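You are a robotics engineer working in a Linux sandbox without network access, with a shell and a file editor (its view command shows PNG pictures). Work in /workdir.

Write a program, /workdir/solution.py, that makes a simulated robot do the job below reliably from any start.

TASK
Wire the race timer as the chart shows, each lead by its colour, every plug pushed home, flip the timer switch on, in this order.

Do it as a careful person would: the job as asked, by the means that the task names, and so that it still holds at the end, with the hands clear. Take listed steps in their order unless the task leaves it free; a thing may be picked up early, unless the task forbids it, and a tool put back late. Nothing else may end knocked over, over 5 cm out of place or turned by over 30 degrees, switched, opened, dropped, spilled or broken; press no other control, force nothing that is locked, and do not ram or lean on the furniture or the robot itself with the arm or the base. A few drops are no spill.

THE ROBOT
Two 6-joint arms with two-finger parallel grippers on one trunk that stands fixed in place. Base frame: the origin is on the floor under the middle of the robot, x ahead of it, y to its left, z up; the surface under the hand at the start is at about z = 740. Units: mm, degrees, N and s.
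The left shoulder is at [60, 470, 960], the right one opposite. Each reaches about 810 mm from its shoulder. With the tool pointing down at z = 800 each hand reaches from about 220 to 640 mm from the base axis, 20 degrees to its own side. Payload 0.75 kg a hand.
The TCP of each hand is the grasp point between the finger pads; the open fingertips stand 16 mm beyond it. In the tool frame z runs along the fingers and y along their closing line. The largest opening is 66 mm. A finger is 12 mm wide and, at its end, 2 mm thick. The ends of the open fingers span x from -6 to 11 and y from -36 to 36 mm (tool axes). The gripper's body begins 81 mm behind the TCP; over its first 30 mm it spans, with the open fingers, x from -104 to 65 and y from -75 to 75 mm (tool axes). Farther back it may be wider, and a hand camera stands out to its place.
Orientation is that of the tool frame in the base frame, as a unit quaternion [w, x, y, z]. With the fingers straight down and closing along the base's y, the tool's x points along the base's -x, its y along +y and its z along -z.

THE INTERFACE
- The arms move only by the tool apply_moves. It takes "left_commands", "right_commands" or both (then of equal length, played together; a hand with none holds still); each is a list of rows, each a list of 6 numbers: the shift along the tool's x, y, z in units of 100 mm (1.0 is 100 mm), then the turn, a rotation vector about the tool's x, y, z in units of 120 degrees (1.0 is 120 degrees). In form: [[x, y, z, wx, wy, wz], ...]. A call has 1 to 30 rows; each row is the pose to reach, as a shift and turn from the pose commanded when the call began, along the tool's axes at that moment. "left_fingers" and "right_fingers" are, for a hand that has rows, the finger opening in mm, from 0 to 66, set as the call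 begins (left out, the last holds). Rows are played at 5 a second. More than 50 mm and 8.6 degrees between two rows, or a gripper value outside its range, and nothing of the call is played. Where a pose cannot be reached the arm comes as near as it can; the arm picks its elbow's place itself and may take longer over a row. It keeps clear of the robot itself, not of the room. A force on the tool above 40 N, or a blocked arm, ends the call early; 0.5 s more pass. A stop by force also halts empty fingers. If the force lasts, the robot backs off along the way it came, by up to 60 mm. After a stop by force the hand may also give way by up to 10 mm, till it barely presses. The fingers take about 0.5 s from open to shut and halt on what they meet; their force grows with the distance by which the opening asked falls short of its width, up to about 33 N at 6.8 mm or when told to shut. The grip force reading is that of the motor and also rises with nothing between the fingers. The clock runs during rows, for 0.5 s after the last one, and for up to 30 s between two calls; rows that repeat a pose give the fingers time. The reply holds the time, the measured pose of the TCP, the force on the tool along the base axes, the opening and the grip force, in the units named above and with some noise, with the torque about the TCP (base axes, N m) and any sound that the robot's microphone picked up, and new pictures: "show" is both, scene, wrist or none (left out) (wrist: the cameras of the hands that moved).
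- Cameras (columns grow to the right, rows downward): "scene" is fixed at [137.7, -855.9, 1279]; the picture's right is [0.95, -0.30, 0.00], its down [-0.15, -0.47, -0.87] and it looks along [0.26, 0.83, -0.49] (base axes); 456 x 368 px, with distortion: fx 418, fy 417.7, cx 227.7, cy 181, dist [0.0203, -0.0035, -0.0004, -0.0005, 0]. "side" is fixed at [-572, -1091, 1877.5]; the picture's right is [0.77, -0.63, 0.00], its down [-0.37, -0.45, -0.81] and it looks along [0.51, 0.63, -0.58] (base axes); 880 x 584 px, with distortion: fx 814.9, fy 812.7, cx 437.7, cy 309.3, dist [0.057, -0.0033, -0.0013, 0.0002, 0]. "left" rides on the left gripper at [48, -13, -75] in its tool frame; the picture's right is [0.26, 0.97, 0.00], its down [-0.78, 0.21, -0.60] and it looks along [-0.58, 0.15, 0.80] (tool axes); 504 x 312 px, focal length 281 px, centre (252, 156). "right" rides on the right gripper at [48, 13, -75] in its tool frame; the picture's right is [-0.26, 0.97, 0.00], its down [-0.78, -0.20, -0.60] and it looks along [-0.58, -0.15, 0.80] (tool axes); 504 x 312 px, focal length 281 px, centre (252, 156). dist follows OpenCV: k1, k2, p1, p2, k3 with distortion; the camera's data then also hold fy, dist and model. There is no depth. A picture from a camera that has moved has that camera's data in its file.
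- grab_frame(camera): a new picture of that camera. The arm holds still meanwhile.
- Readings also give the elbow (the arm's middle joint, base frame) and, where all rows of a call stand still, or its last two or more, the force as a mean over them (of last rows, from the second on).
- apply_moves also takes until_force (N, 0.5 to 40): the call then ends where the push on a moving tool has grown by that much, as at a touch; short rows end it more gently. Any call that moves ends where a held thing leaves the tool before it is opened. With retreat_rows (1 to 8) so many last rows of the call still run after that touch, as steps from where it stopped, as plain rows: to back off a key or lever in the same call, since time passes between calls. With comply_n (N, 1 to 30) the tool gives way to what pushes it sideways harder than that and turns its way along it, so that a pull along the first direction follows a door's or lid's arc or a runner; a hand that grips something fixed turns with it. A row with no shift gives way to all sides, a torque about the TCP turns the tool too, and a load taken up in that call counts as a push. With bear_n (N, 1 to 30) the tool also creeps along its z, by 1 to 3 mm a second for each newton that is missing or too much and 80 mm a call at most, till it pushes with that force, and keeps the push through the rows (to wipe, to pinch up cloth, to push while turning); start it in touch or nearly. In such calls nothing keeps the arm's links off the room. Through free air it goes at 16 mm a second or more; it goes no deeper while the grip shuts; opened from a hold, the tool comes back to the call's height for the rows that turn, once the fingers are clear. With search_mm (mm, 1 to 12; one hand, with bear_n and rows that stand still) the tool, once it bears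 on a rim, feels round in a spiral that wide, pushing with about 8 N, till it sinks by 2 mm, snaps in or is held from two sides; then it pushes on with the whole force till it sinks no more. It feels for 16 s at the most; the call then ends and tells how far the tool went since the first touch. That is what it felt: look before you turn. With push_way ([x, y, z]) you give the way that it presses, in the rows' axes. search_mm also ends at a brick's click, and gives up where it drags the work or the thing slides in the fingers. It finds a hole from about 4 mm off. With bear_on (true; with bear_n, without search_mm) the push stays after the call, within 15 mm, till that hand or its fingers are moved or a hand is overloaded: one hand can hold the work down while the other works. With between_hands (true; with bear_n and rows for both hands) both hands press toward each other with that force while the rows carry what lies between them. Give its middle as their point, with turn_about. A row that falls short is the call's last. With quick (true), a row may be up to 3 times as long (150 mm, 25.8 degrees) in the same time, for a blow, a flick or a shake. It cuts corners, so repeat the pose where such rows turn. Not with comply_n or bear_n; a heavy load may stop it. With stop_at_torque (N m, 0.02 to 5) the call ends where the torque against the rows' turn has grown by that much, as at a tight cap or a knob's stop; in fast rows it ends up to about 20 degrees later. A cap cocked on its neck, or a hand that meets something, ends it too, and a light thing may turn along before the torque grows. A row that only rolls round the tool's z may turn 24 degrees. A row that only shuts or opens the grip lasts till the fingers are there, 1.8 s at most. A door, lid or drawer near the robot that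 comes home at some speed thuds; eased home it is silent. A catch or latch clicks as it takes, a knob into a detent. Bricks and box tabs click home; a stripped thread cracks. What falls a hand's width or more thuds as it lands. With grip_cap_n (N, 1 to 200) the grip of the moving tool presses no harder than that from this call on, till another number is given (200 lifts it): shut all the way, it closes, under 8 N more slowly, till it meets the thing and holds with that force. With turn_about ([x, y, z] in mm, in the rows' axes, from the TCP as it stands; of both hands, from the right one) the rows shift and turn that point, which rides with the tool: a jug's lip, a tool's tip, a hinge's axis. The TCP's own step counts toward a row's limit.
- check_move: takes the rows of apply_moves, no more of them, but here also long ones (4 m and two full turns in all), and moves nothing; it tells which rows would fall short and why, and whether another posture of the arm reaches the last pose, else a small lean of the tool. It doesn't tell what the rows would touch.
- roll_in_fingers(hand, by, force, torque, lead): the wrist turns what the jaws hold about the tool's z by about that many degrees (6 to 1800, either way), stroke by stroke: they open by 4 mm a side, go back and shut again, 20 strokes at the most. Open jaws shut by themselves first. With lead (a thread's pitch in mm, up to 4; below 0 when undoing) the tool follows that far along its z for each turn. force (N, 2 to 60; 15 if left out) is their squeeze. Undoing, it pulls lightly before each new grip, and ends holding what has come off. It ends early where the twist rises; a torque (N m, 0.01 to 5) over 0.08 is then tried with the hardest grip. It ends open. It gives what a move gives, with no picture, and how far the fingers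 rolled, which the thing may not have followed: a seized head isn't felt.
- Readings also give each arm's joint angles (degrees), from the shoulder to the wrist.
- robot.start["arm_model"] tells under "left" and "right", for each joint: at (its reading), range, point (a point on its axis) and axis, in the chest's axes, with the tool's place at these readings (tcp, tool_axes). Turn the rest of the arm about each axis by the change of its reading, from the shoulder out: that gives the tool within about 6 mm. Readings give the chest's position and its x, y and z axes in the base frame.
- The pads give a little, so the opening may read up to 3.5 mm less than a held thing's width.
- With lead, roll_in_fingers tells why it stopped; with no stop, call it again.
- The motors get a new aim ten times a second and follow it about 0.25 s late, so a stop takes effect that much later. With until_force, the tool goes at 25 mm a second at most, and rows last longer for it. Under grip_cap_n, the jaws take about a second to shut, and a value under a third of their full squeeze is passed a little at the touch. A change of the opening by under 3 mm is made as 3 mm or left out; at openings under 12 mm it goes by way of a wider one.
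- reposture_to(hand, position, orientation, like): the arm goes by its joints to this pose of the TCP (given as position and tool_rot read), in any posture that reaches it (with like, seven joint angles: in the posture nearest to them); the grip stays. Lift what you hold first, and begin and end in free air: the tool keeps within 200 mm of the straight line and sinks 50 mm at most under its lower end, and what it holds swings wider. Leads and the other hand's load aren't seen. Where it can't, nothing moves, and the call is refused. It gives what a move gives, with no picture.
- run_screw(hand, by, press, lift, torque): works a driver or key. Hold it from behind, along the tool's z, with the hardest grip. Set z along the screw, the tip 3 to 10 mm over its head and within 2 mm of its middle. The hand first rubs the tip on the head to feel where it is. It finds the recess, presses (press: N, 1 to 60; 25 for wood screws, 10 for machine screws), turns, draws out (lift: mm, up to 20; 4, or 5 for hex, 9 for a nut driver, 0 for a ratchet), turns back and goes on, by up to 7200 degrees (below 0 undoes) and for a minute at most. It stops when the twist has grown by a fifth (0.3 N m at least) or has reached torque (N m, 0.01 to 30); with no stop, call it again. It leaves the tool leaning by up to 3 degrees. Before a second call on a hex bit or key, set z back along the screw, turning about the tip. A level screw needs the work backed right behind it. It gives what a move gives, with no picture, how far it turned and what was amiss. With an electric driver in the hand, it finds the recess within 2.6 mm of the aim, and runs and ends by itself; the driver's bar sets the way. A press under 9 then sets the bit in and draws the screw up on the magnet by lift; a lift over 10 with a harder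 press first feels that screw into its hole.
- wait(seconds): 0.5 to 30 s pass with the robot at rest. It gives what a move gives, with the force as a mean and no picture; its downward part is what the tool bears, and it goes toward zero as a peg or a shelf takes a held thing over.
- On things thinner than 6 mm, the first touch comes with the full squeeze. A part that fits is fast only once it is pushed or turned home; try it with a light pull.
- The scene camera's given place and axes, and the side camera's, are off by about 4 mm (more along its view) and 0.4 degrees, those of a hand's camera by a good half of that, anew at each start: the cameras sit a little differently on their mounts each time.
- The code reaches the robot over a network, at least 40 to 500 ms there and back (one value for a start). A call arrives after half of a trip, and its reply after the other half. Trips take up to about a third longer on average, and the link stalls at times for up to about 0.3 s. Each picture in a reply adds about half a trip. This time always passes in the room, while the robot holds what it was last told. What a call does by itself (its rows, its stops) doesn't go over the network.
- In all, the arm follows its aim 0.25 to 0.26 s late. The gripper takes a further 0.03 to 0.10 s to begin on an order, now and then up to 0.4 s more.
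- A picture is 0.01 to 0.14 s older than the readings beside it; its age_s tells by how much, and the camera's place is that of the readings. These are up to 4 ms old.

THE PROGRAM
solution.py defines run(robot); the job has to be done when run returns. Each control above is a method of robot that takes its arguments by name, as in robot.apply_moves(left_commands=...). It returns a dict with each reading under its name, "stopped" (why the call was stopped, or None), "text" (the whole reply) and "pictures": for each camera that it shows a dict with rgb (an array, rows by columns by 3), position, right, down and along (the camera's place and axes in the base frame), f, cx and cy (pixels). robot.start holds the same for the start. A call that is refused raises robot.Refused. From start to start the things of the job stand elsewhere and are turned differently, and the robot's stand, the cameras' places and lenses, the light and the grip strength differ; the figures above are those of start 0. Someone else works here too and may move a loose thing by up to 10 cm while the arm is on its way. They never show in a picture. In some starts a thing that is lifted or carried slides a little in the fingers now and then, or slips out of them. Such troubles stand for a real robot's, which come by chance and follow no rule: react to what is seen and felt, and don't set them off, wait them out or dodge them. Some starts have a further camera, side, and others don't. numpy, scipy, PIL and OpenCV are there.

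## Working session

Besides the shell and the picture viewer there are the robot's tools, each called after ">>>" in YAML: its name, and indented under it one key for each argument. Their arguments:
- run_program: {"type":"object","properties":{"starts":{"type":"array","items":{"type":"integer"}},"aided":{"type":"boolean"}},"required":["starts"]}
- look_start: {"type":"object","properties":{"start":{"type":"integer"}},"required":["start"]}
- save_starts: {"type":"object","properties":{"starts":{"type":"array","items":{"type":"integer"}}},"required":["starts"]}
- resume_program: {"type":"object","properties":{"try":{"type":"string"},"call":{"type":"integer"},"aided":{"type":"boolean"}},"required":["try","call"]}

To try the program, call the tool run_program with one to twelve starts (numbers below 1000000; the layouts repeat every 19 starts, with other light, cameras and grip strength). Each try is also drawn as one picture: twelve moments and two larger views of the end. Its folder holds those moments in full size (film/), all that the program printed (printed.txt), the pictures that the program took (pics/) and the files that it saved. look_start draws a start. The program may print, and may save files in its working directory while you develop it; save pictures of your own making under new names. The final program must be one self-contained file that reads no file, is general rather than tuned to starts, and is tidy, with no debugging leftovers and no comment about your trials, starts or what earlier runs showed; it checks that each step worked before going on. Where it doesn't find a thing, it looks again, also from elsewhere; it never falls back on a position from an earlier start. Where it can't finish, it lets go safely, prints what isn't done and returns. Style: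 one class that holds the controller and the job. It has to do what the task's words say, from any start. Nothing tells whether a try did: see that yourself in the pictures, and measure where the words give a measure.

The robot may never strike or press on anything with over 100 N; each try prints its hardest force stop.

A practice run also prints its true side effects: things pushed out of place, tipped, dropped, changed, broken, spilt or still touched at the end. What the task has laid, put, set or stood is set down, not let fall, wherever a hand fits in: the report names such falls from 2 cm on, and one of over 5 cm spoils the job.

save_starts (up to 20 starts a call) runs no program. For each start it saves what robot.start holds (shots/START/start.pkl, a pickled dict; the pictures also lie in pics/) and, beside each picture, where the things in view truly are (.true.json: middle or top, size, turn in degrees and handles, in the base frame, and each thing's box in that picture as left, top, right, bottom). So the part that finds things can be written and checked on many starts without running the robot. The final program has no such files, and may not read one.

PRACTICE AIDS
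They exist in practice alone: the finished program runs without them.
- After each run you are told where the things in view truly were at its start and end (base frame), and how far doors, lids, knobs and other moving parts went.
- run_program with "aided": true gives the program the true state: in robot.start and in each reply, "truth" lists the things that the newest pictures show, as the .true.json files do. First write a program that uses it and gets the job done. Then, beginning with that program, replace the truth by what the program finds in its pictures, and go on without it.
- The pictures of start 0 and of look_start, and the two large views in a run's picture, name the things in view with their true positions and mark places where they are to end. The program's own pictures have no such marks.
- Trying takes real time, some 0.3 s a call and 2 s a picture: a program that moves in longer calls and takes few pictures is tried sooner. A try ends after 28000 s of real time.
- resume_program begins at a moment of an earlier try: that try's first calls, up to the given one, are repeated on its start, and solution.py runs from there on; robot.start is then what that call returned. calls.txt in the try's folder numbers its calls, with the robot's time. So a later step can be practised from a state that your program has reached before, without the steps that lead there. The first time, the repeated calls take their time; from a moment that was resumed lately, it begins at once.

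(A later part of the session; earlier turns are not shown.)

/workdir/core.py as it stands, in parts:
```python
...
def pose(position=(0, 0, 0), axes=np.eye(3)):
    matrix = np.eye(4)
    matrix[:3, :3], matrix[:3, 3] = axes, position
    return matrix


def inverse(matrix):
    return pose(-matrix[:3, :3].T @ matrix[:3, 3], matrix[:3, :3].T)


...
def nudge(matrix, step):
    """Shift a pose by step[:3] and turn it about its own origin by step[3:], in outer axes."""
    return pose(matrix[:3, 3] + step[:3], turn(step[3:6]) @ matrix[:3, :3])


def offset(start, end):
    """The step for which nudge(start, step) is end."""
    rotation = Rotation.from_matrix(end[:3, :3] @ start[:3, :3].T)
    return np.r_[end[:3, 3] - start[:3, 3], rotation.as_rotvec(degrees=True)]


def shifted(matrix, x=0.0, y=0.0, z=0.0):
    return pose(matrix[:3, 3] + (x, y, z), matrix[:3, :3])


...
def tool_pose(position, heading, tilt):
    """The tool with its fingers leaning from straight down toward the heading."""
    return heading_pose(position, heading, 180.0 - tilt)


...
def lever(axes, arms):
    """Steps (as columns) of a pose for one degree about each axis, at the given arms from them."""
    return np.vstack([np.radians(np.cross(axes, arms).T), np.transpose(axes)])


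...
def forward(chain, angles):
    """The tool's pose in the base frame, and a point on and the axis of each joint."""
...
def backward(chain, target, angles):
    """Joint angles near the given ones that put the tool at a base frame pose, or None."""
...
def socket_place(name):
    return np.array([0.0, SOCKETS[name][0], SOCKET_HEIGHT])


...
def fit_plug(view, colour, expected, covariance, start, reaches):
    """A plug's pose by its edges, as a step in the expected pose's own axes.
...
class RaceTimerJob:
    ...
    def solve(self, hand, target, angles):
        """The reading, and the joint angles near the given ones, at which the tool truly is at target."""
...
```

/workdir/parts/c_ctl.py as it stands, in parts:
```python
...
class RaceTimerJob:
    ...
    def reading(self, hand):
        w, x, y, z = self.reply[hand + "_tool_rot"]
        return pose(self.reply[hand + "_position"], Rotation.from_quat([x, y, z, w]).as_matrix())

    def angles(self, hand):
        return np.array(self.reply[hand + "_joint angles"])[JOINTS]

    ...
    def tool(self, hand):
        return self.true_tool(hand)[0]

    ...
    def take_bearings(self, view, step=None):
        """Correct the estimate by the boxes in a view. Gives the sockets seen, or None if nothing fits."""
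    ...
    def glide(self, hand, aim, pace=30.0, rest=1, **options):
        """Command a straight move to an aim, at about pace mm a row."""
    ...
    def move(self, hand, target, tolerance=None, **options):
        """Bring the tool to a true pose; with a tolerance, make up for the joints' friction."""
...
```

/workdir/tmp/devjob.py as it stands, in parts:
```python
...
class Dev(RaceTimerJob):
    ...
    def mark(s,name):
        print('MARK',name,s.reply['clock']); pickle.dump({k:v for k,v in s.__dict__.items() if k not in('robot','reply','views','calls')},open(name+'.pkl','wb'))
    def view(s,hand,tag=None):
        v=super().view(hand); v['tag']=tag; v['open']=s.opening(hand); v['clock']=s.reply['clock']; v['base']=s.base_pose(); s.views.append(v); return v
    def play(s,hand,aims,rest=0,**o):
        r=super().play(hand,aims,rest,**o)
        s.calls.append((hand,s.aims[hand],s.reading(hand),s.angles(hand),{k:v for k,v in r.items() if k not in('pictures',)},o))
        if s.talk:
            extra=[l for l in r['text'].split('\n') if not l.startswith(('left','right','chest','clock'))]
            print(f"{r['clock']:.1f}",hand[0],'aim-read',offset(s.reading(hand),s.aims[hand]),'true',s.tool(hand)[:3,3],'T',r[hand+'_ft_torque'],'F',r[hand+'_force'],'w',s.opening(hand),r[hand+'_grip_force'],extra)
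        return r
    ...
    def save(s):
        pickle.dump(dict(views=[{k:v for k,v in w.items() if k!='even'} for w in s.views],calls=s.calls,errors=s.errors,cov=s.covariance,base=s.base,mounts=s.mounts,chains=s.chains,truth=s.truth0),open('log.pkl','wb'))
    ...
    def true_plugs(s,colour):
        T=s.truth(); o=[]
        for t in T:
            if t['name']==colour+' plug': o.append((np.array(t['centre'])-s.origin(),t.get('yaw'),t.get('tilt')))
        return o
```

```bash
cd /workdir; cat > tmp/e.py <<'E'
import sys; sys.path.insert(0,'/workdir')
from core import *; import pickle
np.set_printoptions(precision=2,suppress=True,linewidth=200,formatter={'float':lambda x:'%5.2f'%x})
D=pickle.load(open(sys.argv[1]+'/log.pkl','rb')); prev={}; pc={}
for h,aim,rd,q,r,o in D['calls'][int(sys.argv[2]):]:
    ch=D['chains'][h]; qr=backward(ch,rd,q); qa=backward(ch,aim,q)
    for _ in range(2):
        t,pts,axs=forward(ch,qr); J=lever(axs,t[:3,3]-pts); qr=qr+np.linalg.solve(J,offset(t,rd))
        t,pts,axs=forward(ch,qa); qa=qa+np.linalg.solve(lever(axs,t[:3,3]-pts),offset(t,aim))
    W=np.r_[np.array(r.get(h+'_mean force',r[h+'_force']))/1000/np.pi*180,r[h+'_ft_torque']]
    print('dcmd',qa-pc.get(h,qa),'dq',qr-prev.get(h,qr),'lag',qa-qr,'tau',-J.T@W); prev[h]=qr; pc[h]=qa
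print(q)
E
python3 tmp/e.py runs/006_start0 0
```

```text
dcmd [ 0.00  0.00  0.00  0.00  0.00  0.00] dq [ 0.00  0.00  0.00  0.00  0.00  0.00] lag [ 0.11 -1.28  1.00 -0.65 -0.97  0.63] tau [-0.09  0.20  1.97  0.13  1.60 -0.03]
dcmd [-2.14  2.74 -5.84  2.60  2.97 -4.05] dq [-1.96  1.20 -5.04  1.99  2.55 -3.58] lag [-0.08  0.25  0.19 -0.03 -0.56  0.16] tau [ 0.32 -0.95 -2.18 -0.10 -1.56  0.04]
dcmd [-0.62  1.06 -2.18  0.46  0.95 -0.93] dq [-0.66  0.83 -1.65  0.51  0.66 -0.61] lag [-0.04  0.48 -0.34 -0.09 -0.27 -0.15] tau [ 0.10 -0.39 -1.52 -0.04 -1.28  0.04]
dcmd [-0.21  0.37 -0.73  0.03  0.22 -0.17] dq [-0.05  0.55 -0.99  0.03  0.24 -0.28] lag [-0.20  0.30 -0.08 -0.09 -0.28 -0.04] tau [ 1.00 -0.98 -2.19  0.08 -1.65  0.00]
dcmd [-0.16  0.24 -0.07 -0.07 -0.22 -0.04] dq [-0.28  0.07  0.01  0.02 -0.14 -0.14] lag [-0.08  0.48 -0.16 -0.18 -0.37  0.06] tau [ 0.34  0.15 -0.89  0.08 -0.99  0.00]
dcmd [ 0.06  0.19 -0.08 -0.09 -0.11  0.08] dq [-0.04  0.58 -0.76  0.10  0.29 -0.27] lag [ 0.03  0.09  0.52 -0.37 -0.77  0.41] tau [ 0.94 -0.97 -2.15  0.05 -1.65 -0.00]
dcmd [ 0.10 -0.27  0.53 -0.17 -0.35  0.30] dq [ 0.01  0.03 -0.04  0.00  0.01  0.00] lag [ 0.13 -0.21  1.10 -0.55 -1.13  0.70] tau [ 0.13  0.97  0.99  0.16  0.46  0.01]
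dcmd [ 0.10 -0.29  0.56 -0.18 -0.35  0.30] dq [ 0.08 -0.08  0.95 -0.41 -0.89  0.61] lag [ 0.15 -0.42  0.71 -0.31 -0.59  0.38] tau [ 0.42  0.08  0.32  0.11  0.26 -0.04]
dcmd [ 0.03 -0.24 -0.18  0.16  0.35 -0.20] dq [ 0.01 -0.04  0.06 -0.02  0.26  0.10] lag [ 0.17 -0.61  0.46 -0.14 -0.50  0.08] tau [-0.17 -0.99 -0.62 -0.12 -0.06  0.05]
dcmd [ 0.03 -0.20 -0.24  0.17  0.15 -0.28] dq [ 0.06  0.11 -0.32  0.07  0.43 -0.41] lag [ 0.14 -0.91  0.54 -0.03 -0.78  0.22] tau [ 0.04 -0.99 -1.06 -0.06 -0.53  0.06]
dcmd [-0.42  0.79 -1.58  0.21  0.62 -0.71] dq [-0.20 -0.04 -1.41  0.35  0.42 -0.84] lag [-0.08 -0.08  0.38 -0.17 -0.58  0.35] tau [ 0.18 -1.93 -2.75 -0.24 -1.75  0.05]
dcmd [-0.41  0.84 -1.66  0.21  0.66 -0.71] dq [-0.21  0.61 -1.64  0.27  0.80 -0.69] lag [-0.28  0.14  0.35 -0.23 -0.72  0.33] tau [ 0.15 -1.17 -2.32 -0.16 -1.73 -0.00]
dcmd [-0.41  0.88 -1.76  0.21  0.71 -0.72] dq [ 0.04  0.91 -1.66  0.47  0.87 -0.59] lag [-0.73  0.11  0.26 -0.49 -0.87  0.20] tau [-0.94 -1.32 -2.91 -0.51 -2.27  0.01]
dcmd [-0.40  0.94 -1.87  0.21  0.77 -0.73] dq [ 0.08  0.99 -1.81  0.42  0.75 -0.76] lag [-1.21  0.06  0.19 -0.69 -0.85  0.23] tau [-1.26 -1.42 -3.14 -0.66 -2.51  0.00]
dcmd [-0.40  1.00 -2.00  0.22  0.83 -0.74] dq [ 0.03  1.06 -2.05  0.39  1.21 -0.52] lag [-1.65  0.00  0.24 -0.87 -1.23  0.01] tau [-1.31 -1.63 -3.62 -0.69 -3.04 -0.01]
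dcmd [-0.40  1.08 -2.15  0.22  0.91 -0.75] dq [ 0.13  1.36 -2.53  0.37  1.24 -0.66] lag [-2.17 -0.28  0.62 -1.02 -1.56 -0.09] tau [-2.41 -1.85 -3.84 -1.02 -3.25 -0.00]
dcmd [-0.39  1.17 -2.34  0.22  1.01 -0.77] dq [ 0.04  0.87 -1.67  0.33  0.83 -0.74] lag [-2.60  0.03 -0.05 -1.13 -1.38 -0.12] tau [-3.08 -1.99 -4.09 -1.28 -3.54 -0.01]
[55.90 63.00 38.10 -15.80 68.60 57.10]
```

```bash
cd /workdir; cat > solution.py <<'E'
import sys; sys.path.insert(0,'/workdir/tmp')
from devjob import *
def run(robot):
    j=Dev(robot); h='right'; ch=j.chains[h]
    A=tool_pose((430,-150,900),0,25); j.glide(h,A,rest=3)
    q0=backward(ch,A,j.angles(h)); log=[]
    seq=list(np.arange(1,21)*.12)+list(2.4-np.arange(1,31)*.12)+[-1.2]*3
    for d in seq:
        T=A@inverse(forward(ch,q0)[0])@forward(ch,q0+d)[0]; j.play(h,[T]); log.append((q0+d,j.reading(h),j.angles(h),j.reply[h+'_force']))
    for d in (3,0,-3,0,1,0,-1,0,2,0):
        T=A@inverse(forward(ch,q0)[0])@forward(ch,q0+d)[0]; j.glide(h,T,pace=8,rest=1); log.append((q0+d,j.reading(h),j.angles(h),j.reply[h+'_force']))
    pickle.dump((ch,log),open('id.pkl','wb'))
E
cat > tmp/plot.py <<'E'
import numpy as np, cv2
def plot(series,W=500,H=300,title='',ylim=None):
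    im=np.full((H,W,3),255,np.uint8); xs=np.concatenate([s[0] for s in series]); ys=np.concatenate([s[1] for s in series])
    x0,x1,y0,y1=xs.min(),xs.max(),*(ylim or (ys.min(),ys.max())); cols=[(0,0,0),(255,0,0),(0,0,255),(0,160,0),(200,0,200),(200,150,0),(0,180,180)]
    f=lambda x,y:(int(30+(W-40)*(x-x0)/(x1-x0+1e-9)),int(H-15-(H-30)*(y-y0)/(y1-y0+1e-9)))
    st=10**np.floor(np.log10((y1-y0)/2+1e-9)); st*=2 if (y1-y0)/st>10 else 1
    for y in np.arange(np.ceil(y0/st),np.floor(y1/st)+1)*st: cv2.line(im,f(x0,y),f(x1,y),(220,220,220)); cv2.putText(im,'%g'%round(y,3),(0,f(x0,y)[1]),0,.35,(0,0,0))
    for k,(x,y) in enumerate(series):
        p=np.array([f(a,b) for a,b in zip(x,y)],np.int32); cv2.polylines(im,[p],False,cols[k%7],1,cv2.LINE_AA)
        for a in p: cv2.circle(im,tuple(a),1,cols[k%7],-1)
    cv2.putText(im,title,(40,12),0,.45,(0,0,0)); return im
E
```

```text
(no output)
```

>>> run_program:
  starts: [0,5]

```text
start 0: the program ran to its end; ended at 67 s after 64 calls; force stops 0; side effects: none; picture: runs/007_start0/film.png
truly, at the start (base frame, mm): red lead middle [330.0, 180.0, 743.0]; red plug middle [296.0, 392.0, 746.0], turned 9.0 degrees; red plug middle [363.0, -31.0, 746.0], turned -171.0 degrees; black lead middle [333.0, -224.0, 743.0]; black plug middle [285.0, -96.0, 746.0], turned 20.0 degrees; black plug middle [381.0, -352.0, 746.0], turned -160.0 degrees; grey lead middle [387.0, 379.0, 743.0]; grey plug middle [346.0, 509.0, 746.0], turned 18.0 degrees; grey plug middle [428.0, 249.0, 746.0], turned -162.0 degrees; blue lead middle [413.0, -219.0, 743.0]; blue plug middle [422.0, -5.0, 746.0], turned -2.0 degrees; blue plug middle [405.0, -433.0, 746.0], turned 179.0 degrees; yellow lead middle [398.0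, -71.0, 743.0]; yellow plug middle [409.0, 128.0, 746.0], turned -2.0 degrees; yellow plug middle [366.0, -265.0, 746.0], turned 164.0 degrees; timer switch middle [528.0, -12.0, 816.0], slid to 0.0 (shut 0.0, open 15.0)
truly, at the end (base frame, mm): red lead middle [330.0, 180.0, 743.0]; red plug middle [296.0, 392.0, 746.0], turned 9.0 degrees; red plug middle [363.0, -31.0, 746.0], turned -171.0 degrees; black lead middle [333.0, -224.0, 743.0]; black plug middle [285.0, -96.0, 746.0], turned 20.0 degrees; black plug middle [381.0, -352.0, 746.0], turned -160.0 degrees; grey lead middle [387.0, 379.0, 743.0]; grey plug middle [346.0, 509.0, 746.0], turned 18.0 degrees; grey plug middle [428.0, 249.0, 746.0], turned -162.0 degrees; blue lead middle [413.0, -219.0, 743.0]; blue plug middle [422.0, -5.0, 746.0], turned -2.0 degrees; blue plug middle [405.0, -433.0, 746.0], turned 179.0 degrees; yellow lead middle [398.0, -71.0, 743.0]; yellow plug middle [409.0, 128.0, 746.0], turned -2.0 degrees; yellow plug middle [366.0, -265.0, 746.0], turned 164.0 degrees; timer switch middle [528.0, -12.0, 816.0], slid to 0.0 (shut 0.0, open 15.0)
truly, parts that move: timer switch slides from 0 (shut) to 15 (open) mm: 0 at the start, 0 to 0 on the way, 0 at the end

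start 5: the program ran to its end; ended at 79 s after 64 calls; force stops 0; side effects: none; picture: runs/007_start5/film.png
truly, at the start (base frame, mm): red lead middle [331.0, 268.0, 743.0]; red plug middle [305.0, 480.0, 746.0], turned 6.0 degrees; red plug middle [356.0, 56.0, 746.0], turned -174.0 degrees; black lead middle [240.0, -244.0, 743.0]; black plug middle [243.0, -107.0, 746.0], turned -1.0 degrees; black plug middle [238.0, -381.0, 746.0], turned 179.0 degrees; grey lead middle [333.0, 355.0, 745.0]; grey plug middle [356.0, 489.0, 746.0], turned -12.0 degrees; grey plug middle [316.0, 219.0, 747.0], turned 175.0 degrees; blue lead middle [391.0, -124.0, 744.0]; blue plug middle [400.0, 77.0, 746.0], turned 17.0 degrees; blue plug middle [351.0, -327.0, 746.0], turned 178.0 degrees; yellow lead middle [381.0, -60.0, 743.0]; yellow plug middle [363.0, 138.0, 746.0], turned 5.0 degrees; yellow plug middle [399.0, -258.0, 746.0], turned -176.0 degrees; timer switch middle [528.0, -12.0, 816.0], slid to 0.0 (shut 0.0, open 15.0)
truly, at the end (base frame, mm): red lead middle [331.0, 268.0, 743.0]; red plug middle [305.0, 480.0, 746.0], turned 6.0 degrees; red plug middle [356.0, 56.0, 746.0], turned -174.0 degrees; black lead middle [240.0, -244.0, 743.0]; black plug middle [243.0, -107.0, 746.0], turned -1.0 degrees; black plug middle [238.0, -381.0, 746.0], turned 179.0 degrees; grey lead middle [333.0, 355.0, 745.0]; grey plug middle [356.0, 489.0, 746.0], turned -12.0 degrees; grey plug middle [316.0, 219.0, 747.0], turned 175.0 degrees; blue lead middle [391.0, -124.0, 744.0]; blue plug middle [400.0, 77.0, 746.0], turned 17.0 degrees; blue plug middle [351.0, -327.0, 746.0], turned 178.0 degrees; yellow lead middle [381.0, -60.0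, 743.0]; yellow plug middle [363.0, 138.0, 746.0], turned 5.0 degrees; yellow plug middle [399.0, -258.0, 746.0], turned -176.0 degrees; timer switch middle [528.0, -12.0, 816.0], slid to 0.0 (shut 0.0, open 15.0)
truly, parts that move: timer switch slides from 0 (shut) to 15 (open) mm: 0 at the start, 0 to 0 on the way, 0 at the end
```

```bash
cd /workdir; cat > tmp/j.py <<'E'
import sys; sys.path.insert(0,'/workdir'); sys.path.insert(0,'tmp')
from core import *; import pickle; from plot import plot; from PIL import Image
S=[[] for _ in range(6)]
for s in (0,5):
    ch,log=pickle.load(open(f'runs/007_start{s}/id.pkl','rb')); Q=[]
    for qc,rd,q,F in log:
        t,pts,axs=forward(ch,q); Q.append(q+np.linalg.solve(lever(axs,t[:3,3]-pts),offset(t,rd)))
    Q=np.array(Q); C=np.array([l[0] for l in log]); x=np.arange(len(Q))
    for j in range(6):
        if s==0: S[j].append((x,C[:,j]-C[-1,j]))
        S[j].append((x,Q[:,j]-C[-1,j]))
ims=[plot(S[j],title=f'joint {j}') for j in range(6)]
Image.fromarray(np.vstack([np.hstack(ims[:3]),np.hstack(ims[3:])])).save('tmp/z.png')
E
python3 tmp/j.py
```

```text
(no output)
```

View /workdir/tmp/z.png

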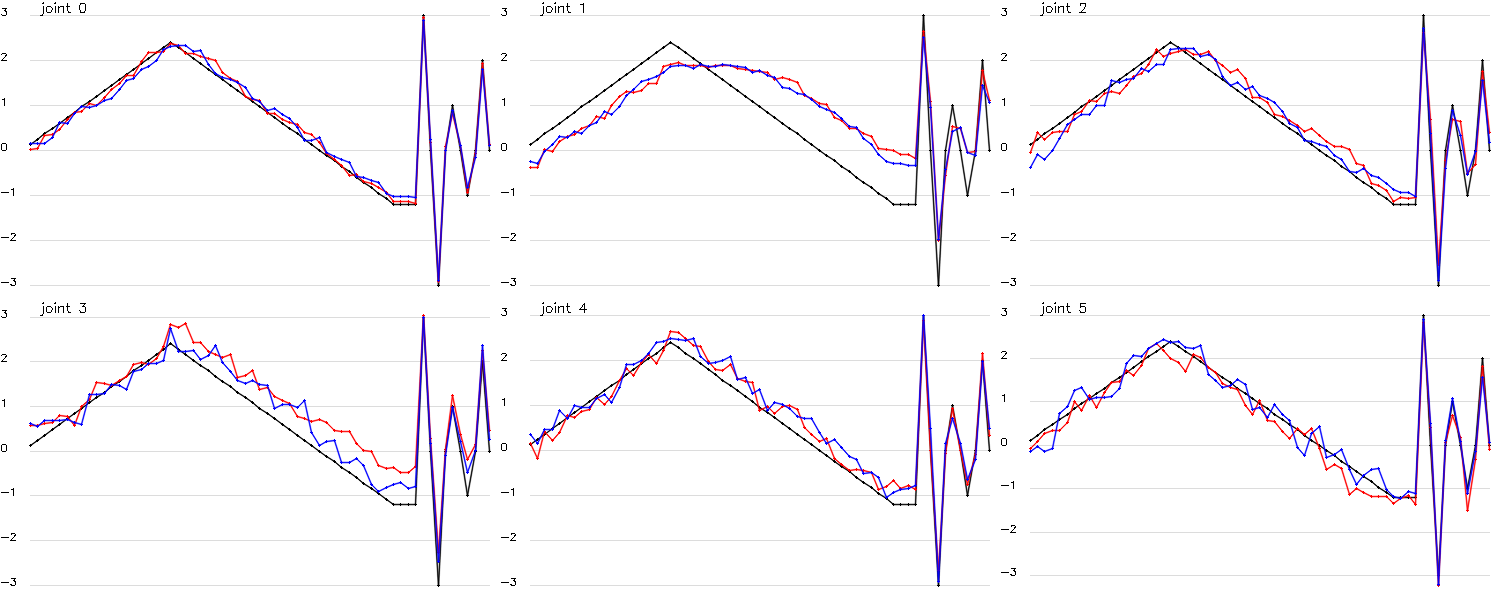

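```bash
cd /workdir; grep -n "85.5" runs/006_start0/calls.txt; grep -n " 85.[0-9]\| 86.[0-9]" runs/006_start0/calls.txt; cat > solution.py <<'E'
import sys; sys.path.insert(0,'/workdir/tmp')
from devjob import *
def run(robot):
    j=Dev(robot,'/workdir/runs/005_start0/m1.pkl'); h='right'; ch=j.chains[h]
    j.aims[h]=shifted(j.aims[h],z=9.5)
    A=shifted(j.aims[h],x=-40,z=20); j.glide(h,A,rest=3)
    q0=backward(ch,A,j.angles(h)); log=[]; d=1.5
    def step(d,rest=0,n=1):
        T=A@inverse(forward(ch,q0)[0])@forward(ch,q0+d)[0]; s=j.aims[h]; o=offset(s,T)
        j.play(h,[nudge(s,o*(i+1)/n) for i in range(n)],rest); log.append((q0+d,j.reading(h),j.angles(h),j.reply[h+'_force']))
    step(d,n=4)
    for dd,n in ((.002,1),(.01,1),(.03,1),(.03,8),(.1,1)):
        for i in range(12): d+=dd; step(d,n=n)
    pickle.dump((ch,log),open('id.pkl','wb'))
E
cat > tmp/j.py <<'E'
import sys; sys.path.insert(0,'/workdir'); sys.path.insert(0,'tmp')
from core import *; import pickle
np.set_printoptions(precision=2,suppress=True,linewidth=200)
ch,log=pickle.load(open(sys.argv[1]+'/id.pkl','rb')); Q=[];P=[]
for qc,rd,q,F in log:
    Q.append(q-qc); P.append(rd[:3,3]-forward(ch,qc)[0][:3,3])
dQ=np.diff(Q,axis=0); dP=np.diff(P,axis=0)
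for k in range(0,len(dQ),12): print(dQ[k:k+12].std(0),dP[k:k+12].std(0),np.round(np.linalg.norm(dP[k:k+12],axis=1),1))
E
```

```text
54:54 85.5 s apply_moves
54:54 85.5 s apply_moves
55:55 85.7 s grab_frame
```

>>> resume_program:
  try: "005_start0"
  call: 40

```text
start 0: the program ran to its end; ended at 143 s after 62 calls; force stops 0; side effects: race blue lead a is still touched; picture: runs/008_start0/film.png
truly, at the start (base frame, mm): red lead middle [330.0, 180.0, 743.0]; red plug middle [296.0, 392.0, 746.0], turned 9.0 degrees; red plug middle [363.0, -31.0, 746.0], turned -171.0 degrees; black lead middle [333.0, -224.0, 743.0]; black plug middle [285.0, -96.0, 746.0], turned 20.0 degrees; black plug middle [381.0, -352.0, 746.0], turned -160.0 degrees; grey lead middle [387.0, 379.0, 743.0]; grey plug middle [346.0, 509.0, 746.0], turned 18.0 degrees; grey plug middle [428.0, 249.0, 746.0], turned -162.0 degrees; blue lead middle [413.0, -219.0, 743.0]; blue plug middle [422.0, -5.0, 746.0], turned -2.0 degrees; blue plug middle [405.0, -433.0, 746.0], turned 179.0 degrees; yellow lead middle [398.0, -71.0, 743.0]; yellow plug middle [409.0, 128.0, 746.0], turned -2.0 degrees; yellow plug middle [366.0, -265.0, 746.0], turned 164.0 degrees; timer switch middle [528.0, -12.0, 816.0], slid to 0.0 (shut 0.0, open 15.0)
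truly, at the end (base frame, mm): red lead middle [330.0, 180.0, 743.0]; red plug middle [296.0, 392.0, 746.0], turned 9.0 degrees; red plug middle [363.0, -31.0, 746.0], turned -171.0 degrees; black lead middle [333.0, -224.0, 743.0]; black plug middle [285.0, -96.0, 746.0], turned 20.0 degrees; black plug middle [381.0, -352.0, 746.0], turned -160.0 degrees; grey lead middle [387.0, 379.0, 743.0]; grey plug middle [346.0, 509.0, 746.0], turned 18.0 degrees; grey plug middle [428.0, 249.0, 746.0], turned -162.0 degrees; blue lead middle [341.0, -170.0, 753.0]; blue plug middle [344.0, -17.0, 765.0], turned -92.0 degrees; blue plug middle [402.0, -371.0, 746.0], turned 180.0 degrees; yellow lead middle [398.0, -71.0, 743.0]; yellow plug middle [409.0, 128.0, 746.0], turned -2.0 degrees; yellow plug middle [366.0, -265.0, 746.0], turned 166.0 degrees; timer switch middle [528.0, -12.0, 816.0], slid to 0.0 (shut 0.0, open 15.0)
truly, parts that move: timer switch slides from 0 (shut) to 15 (open) mm: 0 at the start, 0 to 0 on the way, 0 at the end
```

```bash
cd /workdir; python3 tmp/j.py runs/008_start0
```

```text
[0.   0.03 0.04 0.   0.03 0.  ] [0.12 0.1  0.06] [0.3 0.2 0.5 0.3 0.2 0.4 0.2 0.1 0.2 0.2 0.1 0.2]
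[0.   0.03 0.04 0.06 0.03 0.04] [0.13 0.2  0.15] [0.1 0.1 0.3 0.6 0.4 0.1 0.2 0.1 0.1 0.2 0.2 0.5]
[0.04 0.03 0.06 0.04 0.19 0.08] [0.48 0.53 0.33] [0.6 0.5 1.4 0.6 0.6 1.1 0.8 0.5 0.8 0.6 1.  0.4]
[0.06 0.06 0.11 0.05 0.22 0.06] [0.62 0.48 0.43] [0.4 0.3 2.2 0.4 0.7 0.2 0.2 0.8 0.2 0.4 0.3 1.7]
[0.06 0.14 0.14 0.06 0.22 0.13] [0.81 0.79 1.14] [2.1 0.8 1.7 1.4 1.6 1.  0.3 3.6 1.9 0.5 1.1 0.5]
```

```bash
cd /workdir; cat > solution.py <<'E'
import sys; sys.path.insert(0,'/workdir/tmp')
from devjob import *
def run(robot):
    j=Dev(robot,'/workdir/runs/005_start0/m1.pkl'); h='right'
    try:
        j.aims[h]=shifted(j.aims[h],z=9.5)
        grip=inverse(j.hold)
        def inhand(v,grip):
            w=dict(v,hidden=v['hidden']&False)
            st,g,f,sh=fit_plug(w,'blue',v['tool']@grip,np.diag([5,1.5,3,.5,3,.5])**2,np.zeros(6),(9,7,5,3,2,2)); return grip@nudge(np.eye(4),st)
        S=pose(socket_place('timer lane 2')-(27,0,0))
        for x in (-30,-14,-5):
            j.move(h,shifted(S,x=x)@inverse(grip),pace=8); v=j.view(h,'x'); j.take_bearings(v,np.zeros(6)); grip=inhand(v,grip)
        j.talk=True
        print(j.true_plugs('blue')[0]); j.grip=grip; j.mark('m2')
        way=j.tool(h)[:3,:3].T@(1,0,0)
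        for i in range(2):
            j.play(h,[j.aims[h]],rest=4,bear_n=15,search_mm=5,push_way=[float(x) for x in way]); v=j.view(h,'search'); print(j.true_plugs('blue')[0]); print(inhand(v,grip)[:3,3],grip[:3,3])
    finally: j.save()
E
```

```text
(no output)
```

>>> resume_program:
  try: "005_start0"
  call: 40
  aided: true

```text
start 0: the program ran to its end; ended at 114 s after 13 calls; force stops 0; side effects: race blue lead a is still touched; picture: runs/009_start0/film.png
truly, at the start (base frame, mm): red lead middle [330.0, 180.0, 743.0]; red plug middle [296.0, 392.0, 746.0], turned 9.0 degrees; red plug middle [363.0, -31.0, 746.0], turned -171.0 degrees; black lead middle [333.0, -224.0, 743.0]; black plug middle [285.0, -96.0, 746.0], turned 20.0 degrees; black plug middle [381.0, -352.0, 746.0], turned -160.0 degrees; grey lead middle [387.0, 379.0, 743.0]; grey plug middle [346.0, 509.0, 746.0], turned 18.0 degrees; grey plug middle [428.0, 249.0, 746.0], turned -162.0 degrees; blue lead middle [413.0, -219.0, 743.0]; blue plug middle [422.0, -5.0, 746.0], turned -2.0 degrees; blue plug middle [405.0, -433.0, 746.0], turned 179.0 degrees; yellow lead middle [398.0, -71.0, 743.0]; yellow plug middle [409.0, 128.0, 746.0], turned -2.0 degrees; yellow plug middle [366.0, -265.0, 746.0], turned 164.0 degrees; timer switch middle [528.0, -12.0, 816.0], slid to 0.0 (shut 0.0, open 15.0)
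truly, at the end (base frame, mm): red lead middle [330.0, 180.0, 743.0]; red plug middle [296.0, 392.0, 746.0], turned 9.0 degrees; red plug middle [363.0, -31.0, 746.0], turned -171.0 degrees; black lead middle [333.0, -224.0, 743.0]; black plug middle [285.0, -96.0, 746.0], turned 20.0 degrees; black plug middle [381.0, -352.0, 746.0], turned -160.0 degrees; grey lead middle [387.0, 379.0, 743.0]; grey plug middle [346.0, 509.0, 746.0], turned 18.0 degrees; grey plug middle [428.0, 249.0, 746.0], turned -162.0 degrees; blue lead middle [383.0, -156.0, 758.0]; blue plug middle [456.0, 1.0, 783.0], turned -85.0 degrees; blue plug middle [402.0, -366.0, 746.0], turned -179.0 degrees; yellow lead middle [398.0, -71.0, 743.0]; yellow plug middle [409.0, 128.0, 746.0], turned -2.0 degrees; yellow plug middle [366.0, -265.0, 746.0], turned 165.0 degrees; timer switch middle [528.0, -12.0, 816.0], slid to 0.0 (shut 0.0, open 15.0)
truly, parts that move: timer switch slides from 0 (shut) to 15 (open) mm: 0 at the start, 0 to 0 on the way, 0 at the end
(array([-32., -39.,  47.]), -90.0, 88)
MARK m2 77.5
96.5 r aim-read [-8.6 -3.2  2.9  1.1 -3.6 -5.3] true [-23.2 -37.4  47.2] T [-0.01, 0.25, 0.01] F [-23.9, -11.1, -2.4] w 11.8 32.8 ['the right tool went since the first touch: [1.1, -3.7, -3.8]']
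(array([-24., -34.,  40.]), -85.0, 84)
[ 3.   1.1 11. ] [ 3.8  1.2 10. ]
113.7 r aim-read [-8.7 -4.  -0.3  1.1 -3.1 -5.5] true [-23.  -36.7  50.3] T [-0.22, 0.22, -0.07] F [-15.7, 1.6, 1.5] w 11.8 33.0 ['the right tool went since the first touch: [0.0, 0.8, 3.2]']
(array([-24., -34.,  43.]), -85.0, 85)
[ 3.1  1.1 10.9] [ 3.8  1.2 10. ]
```

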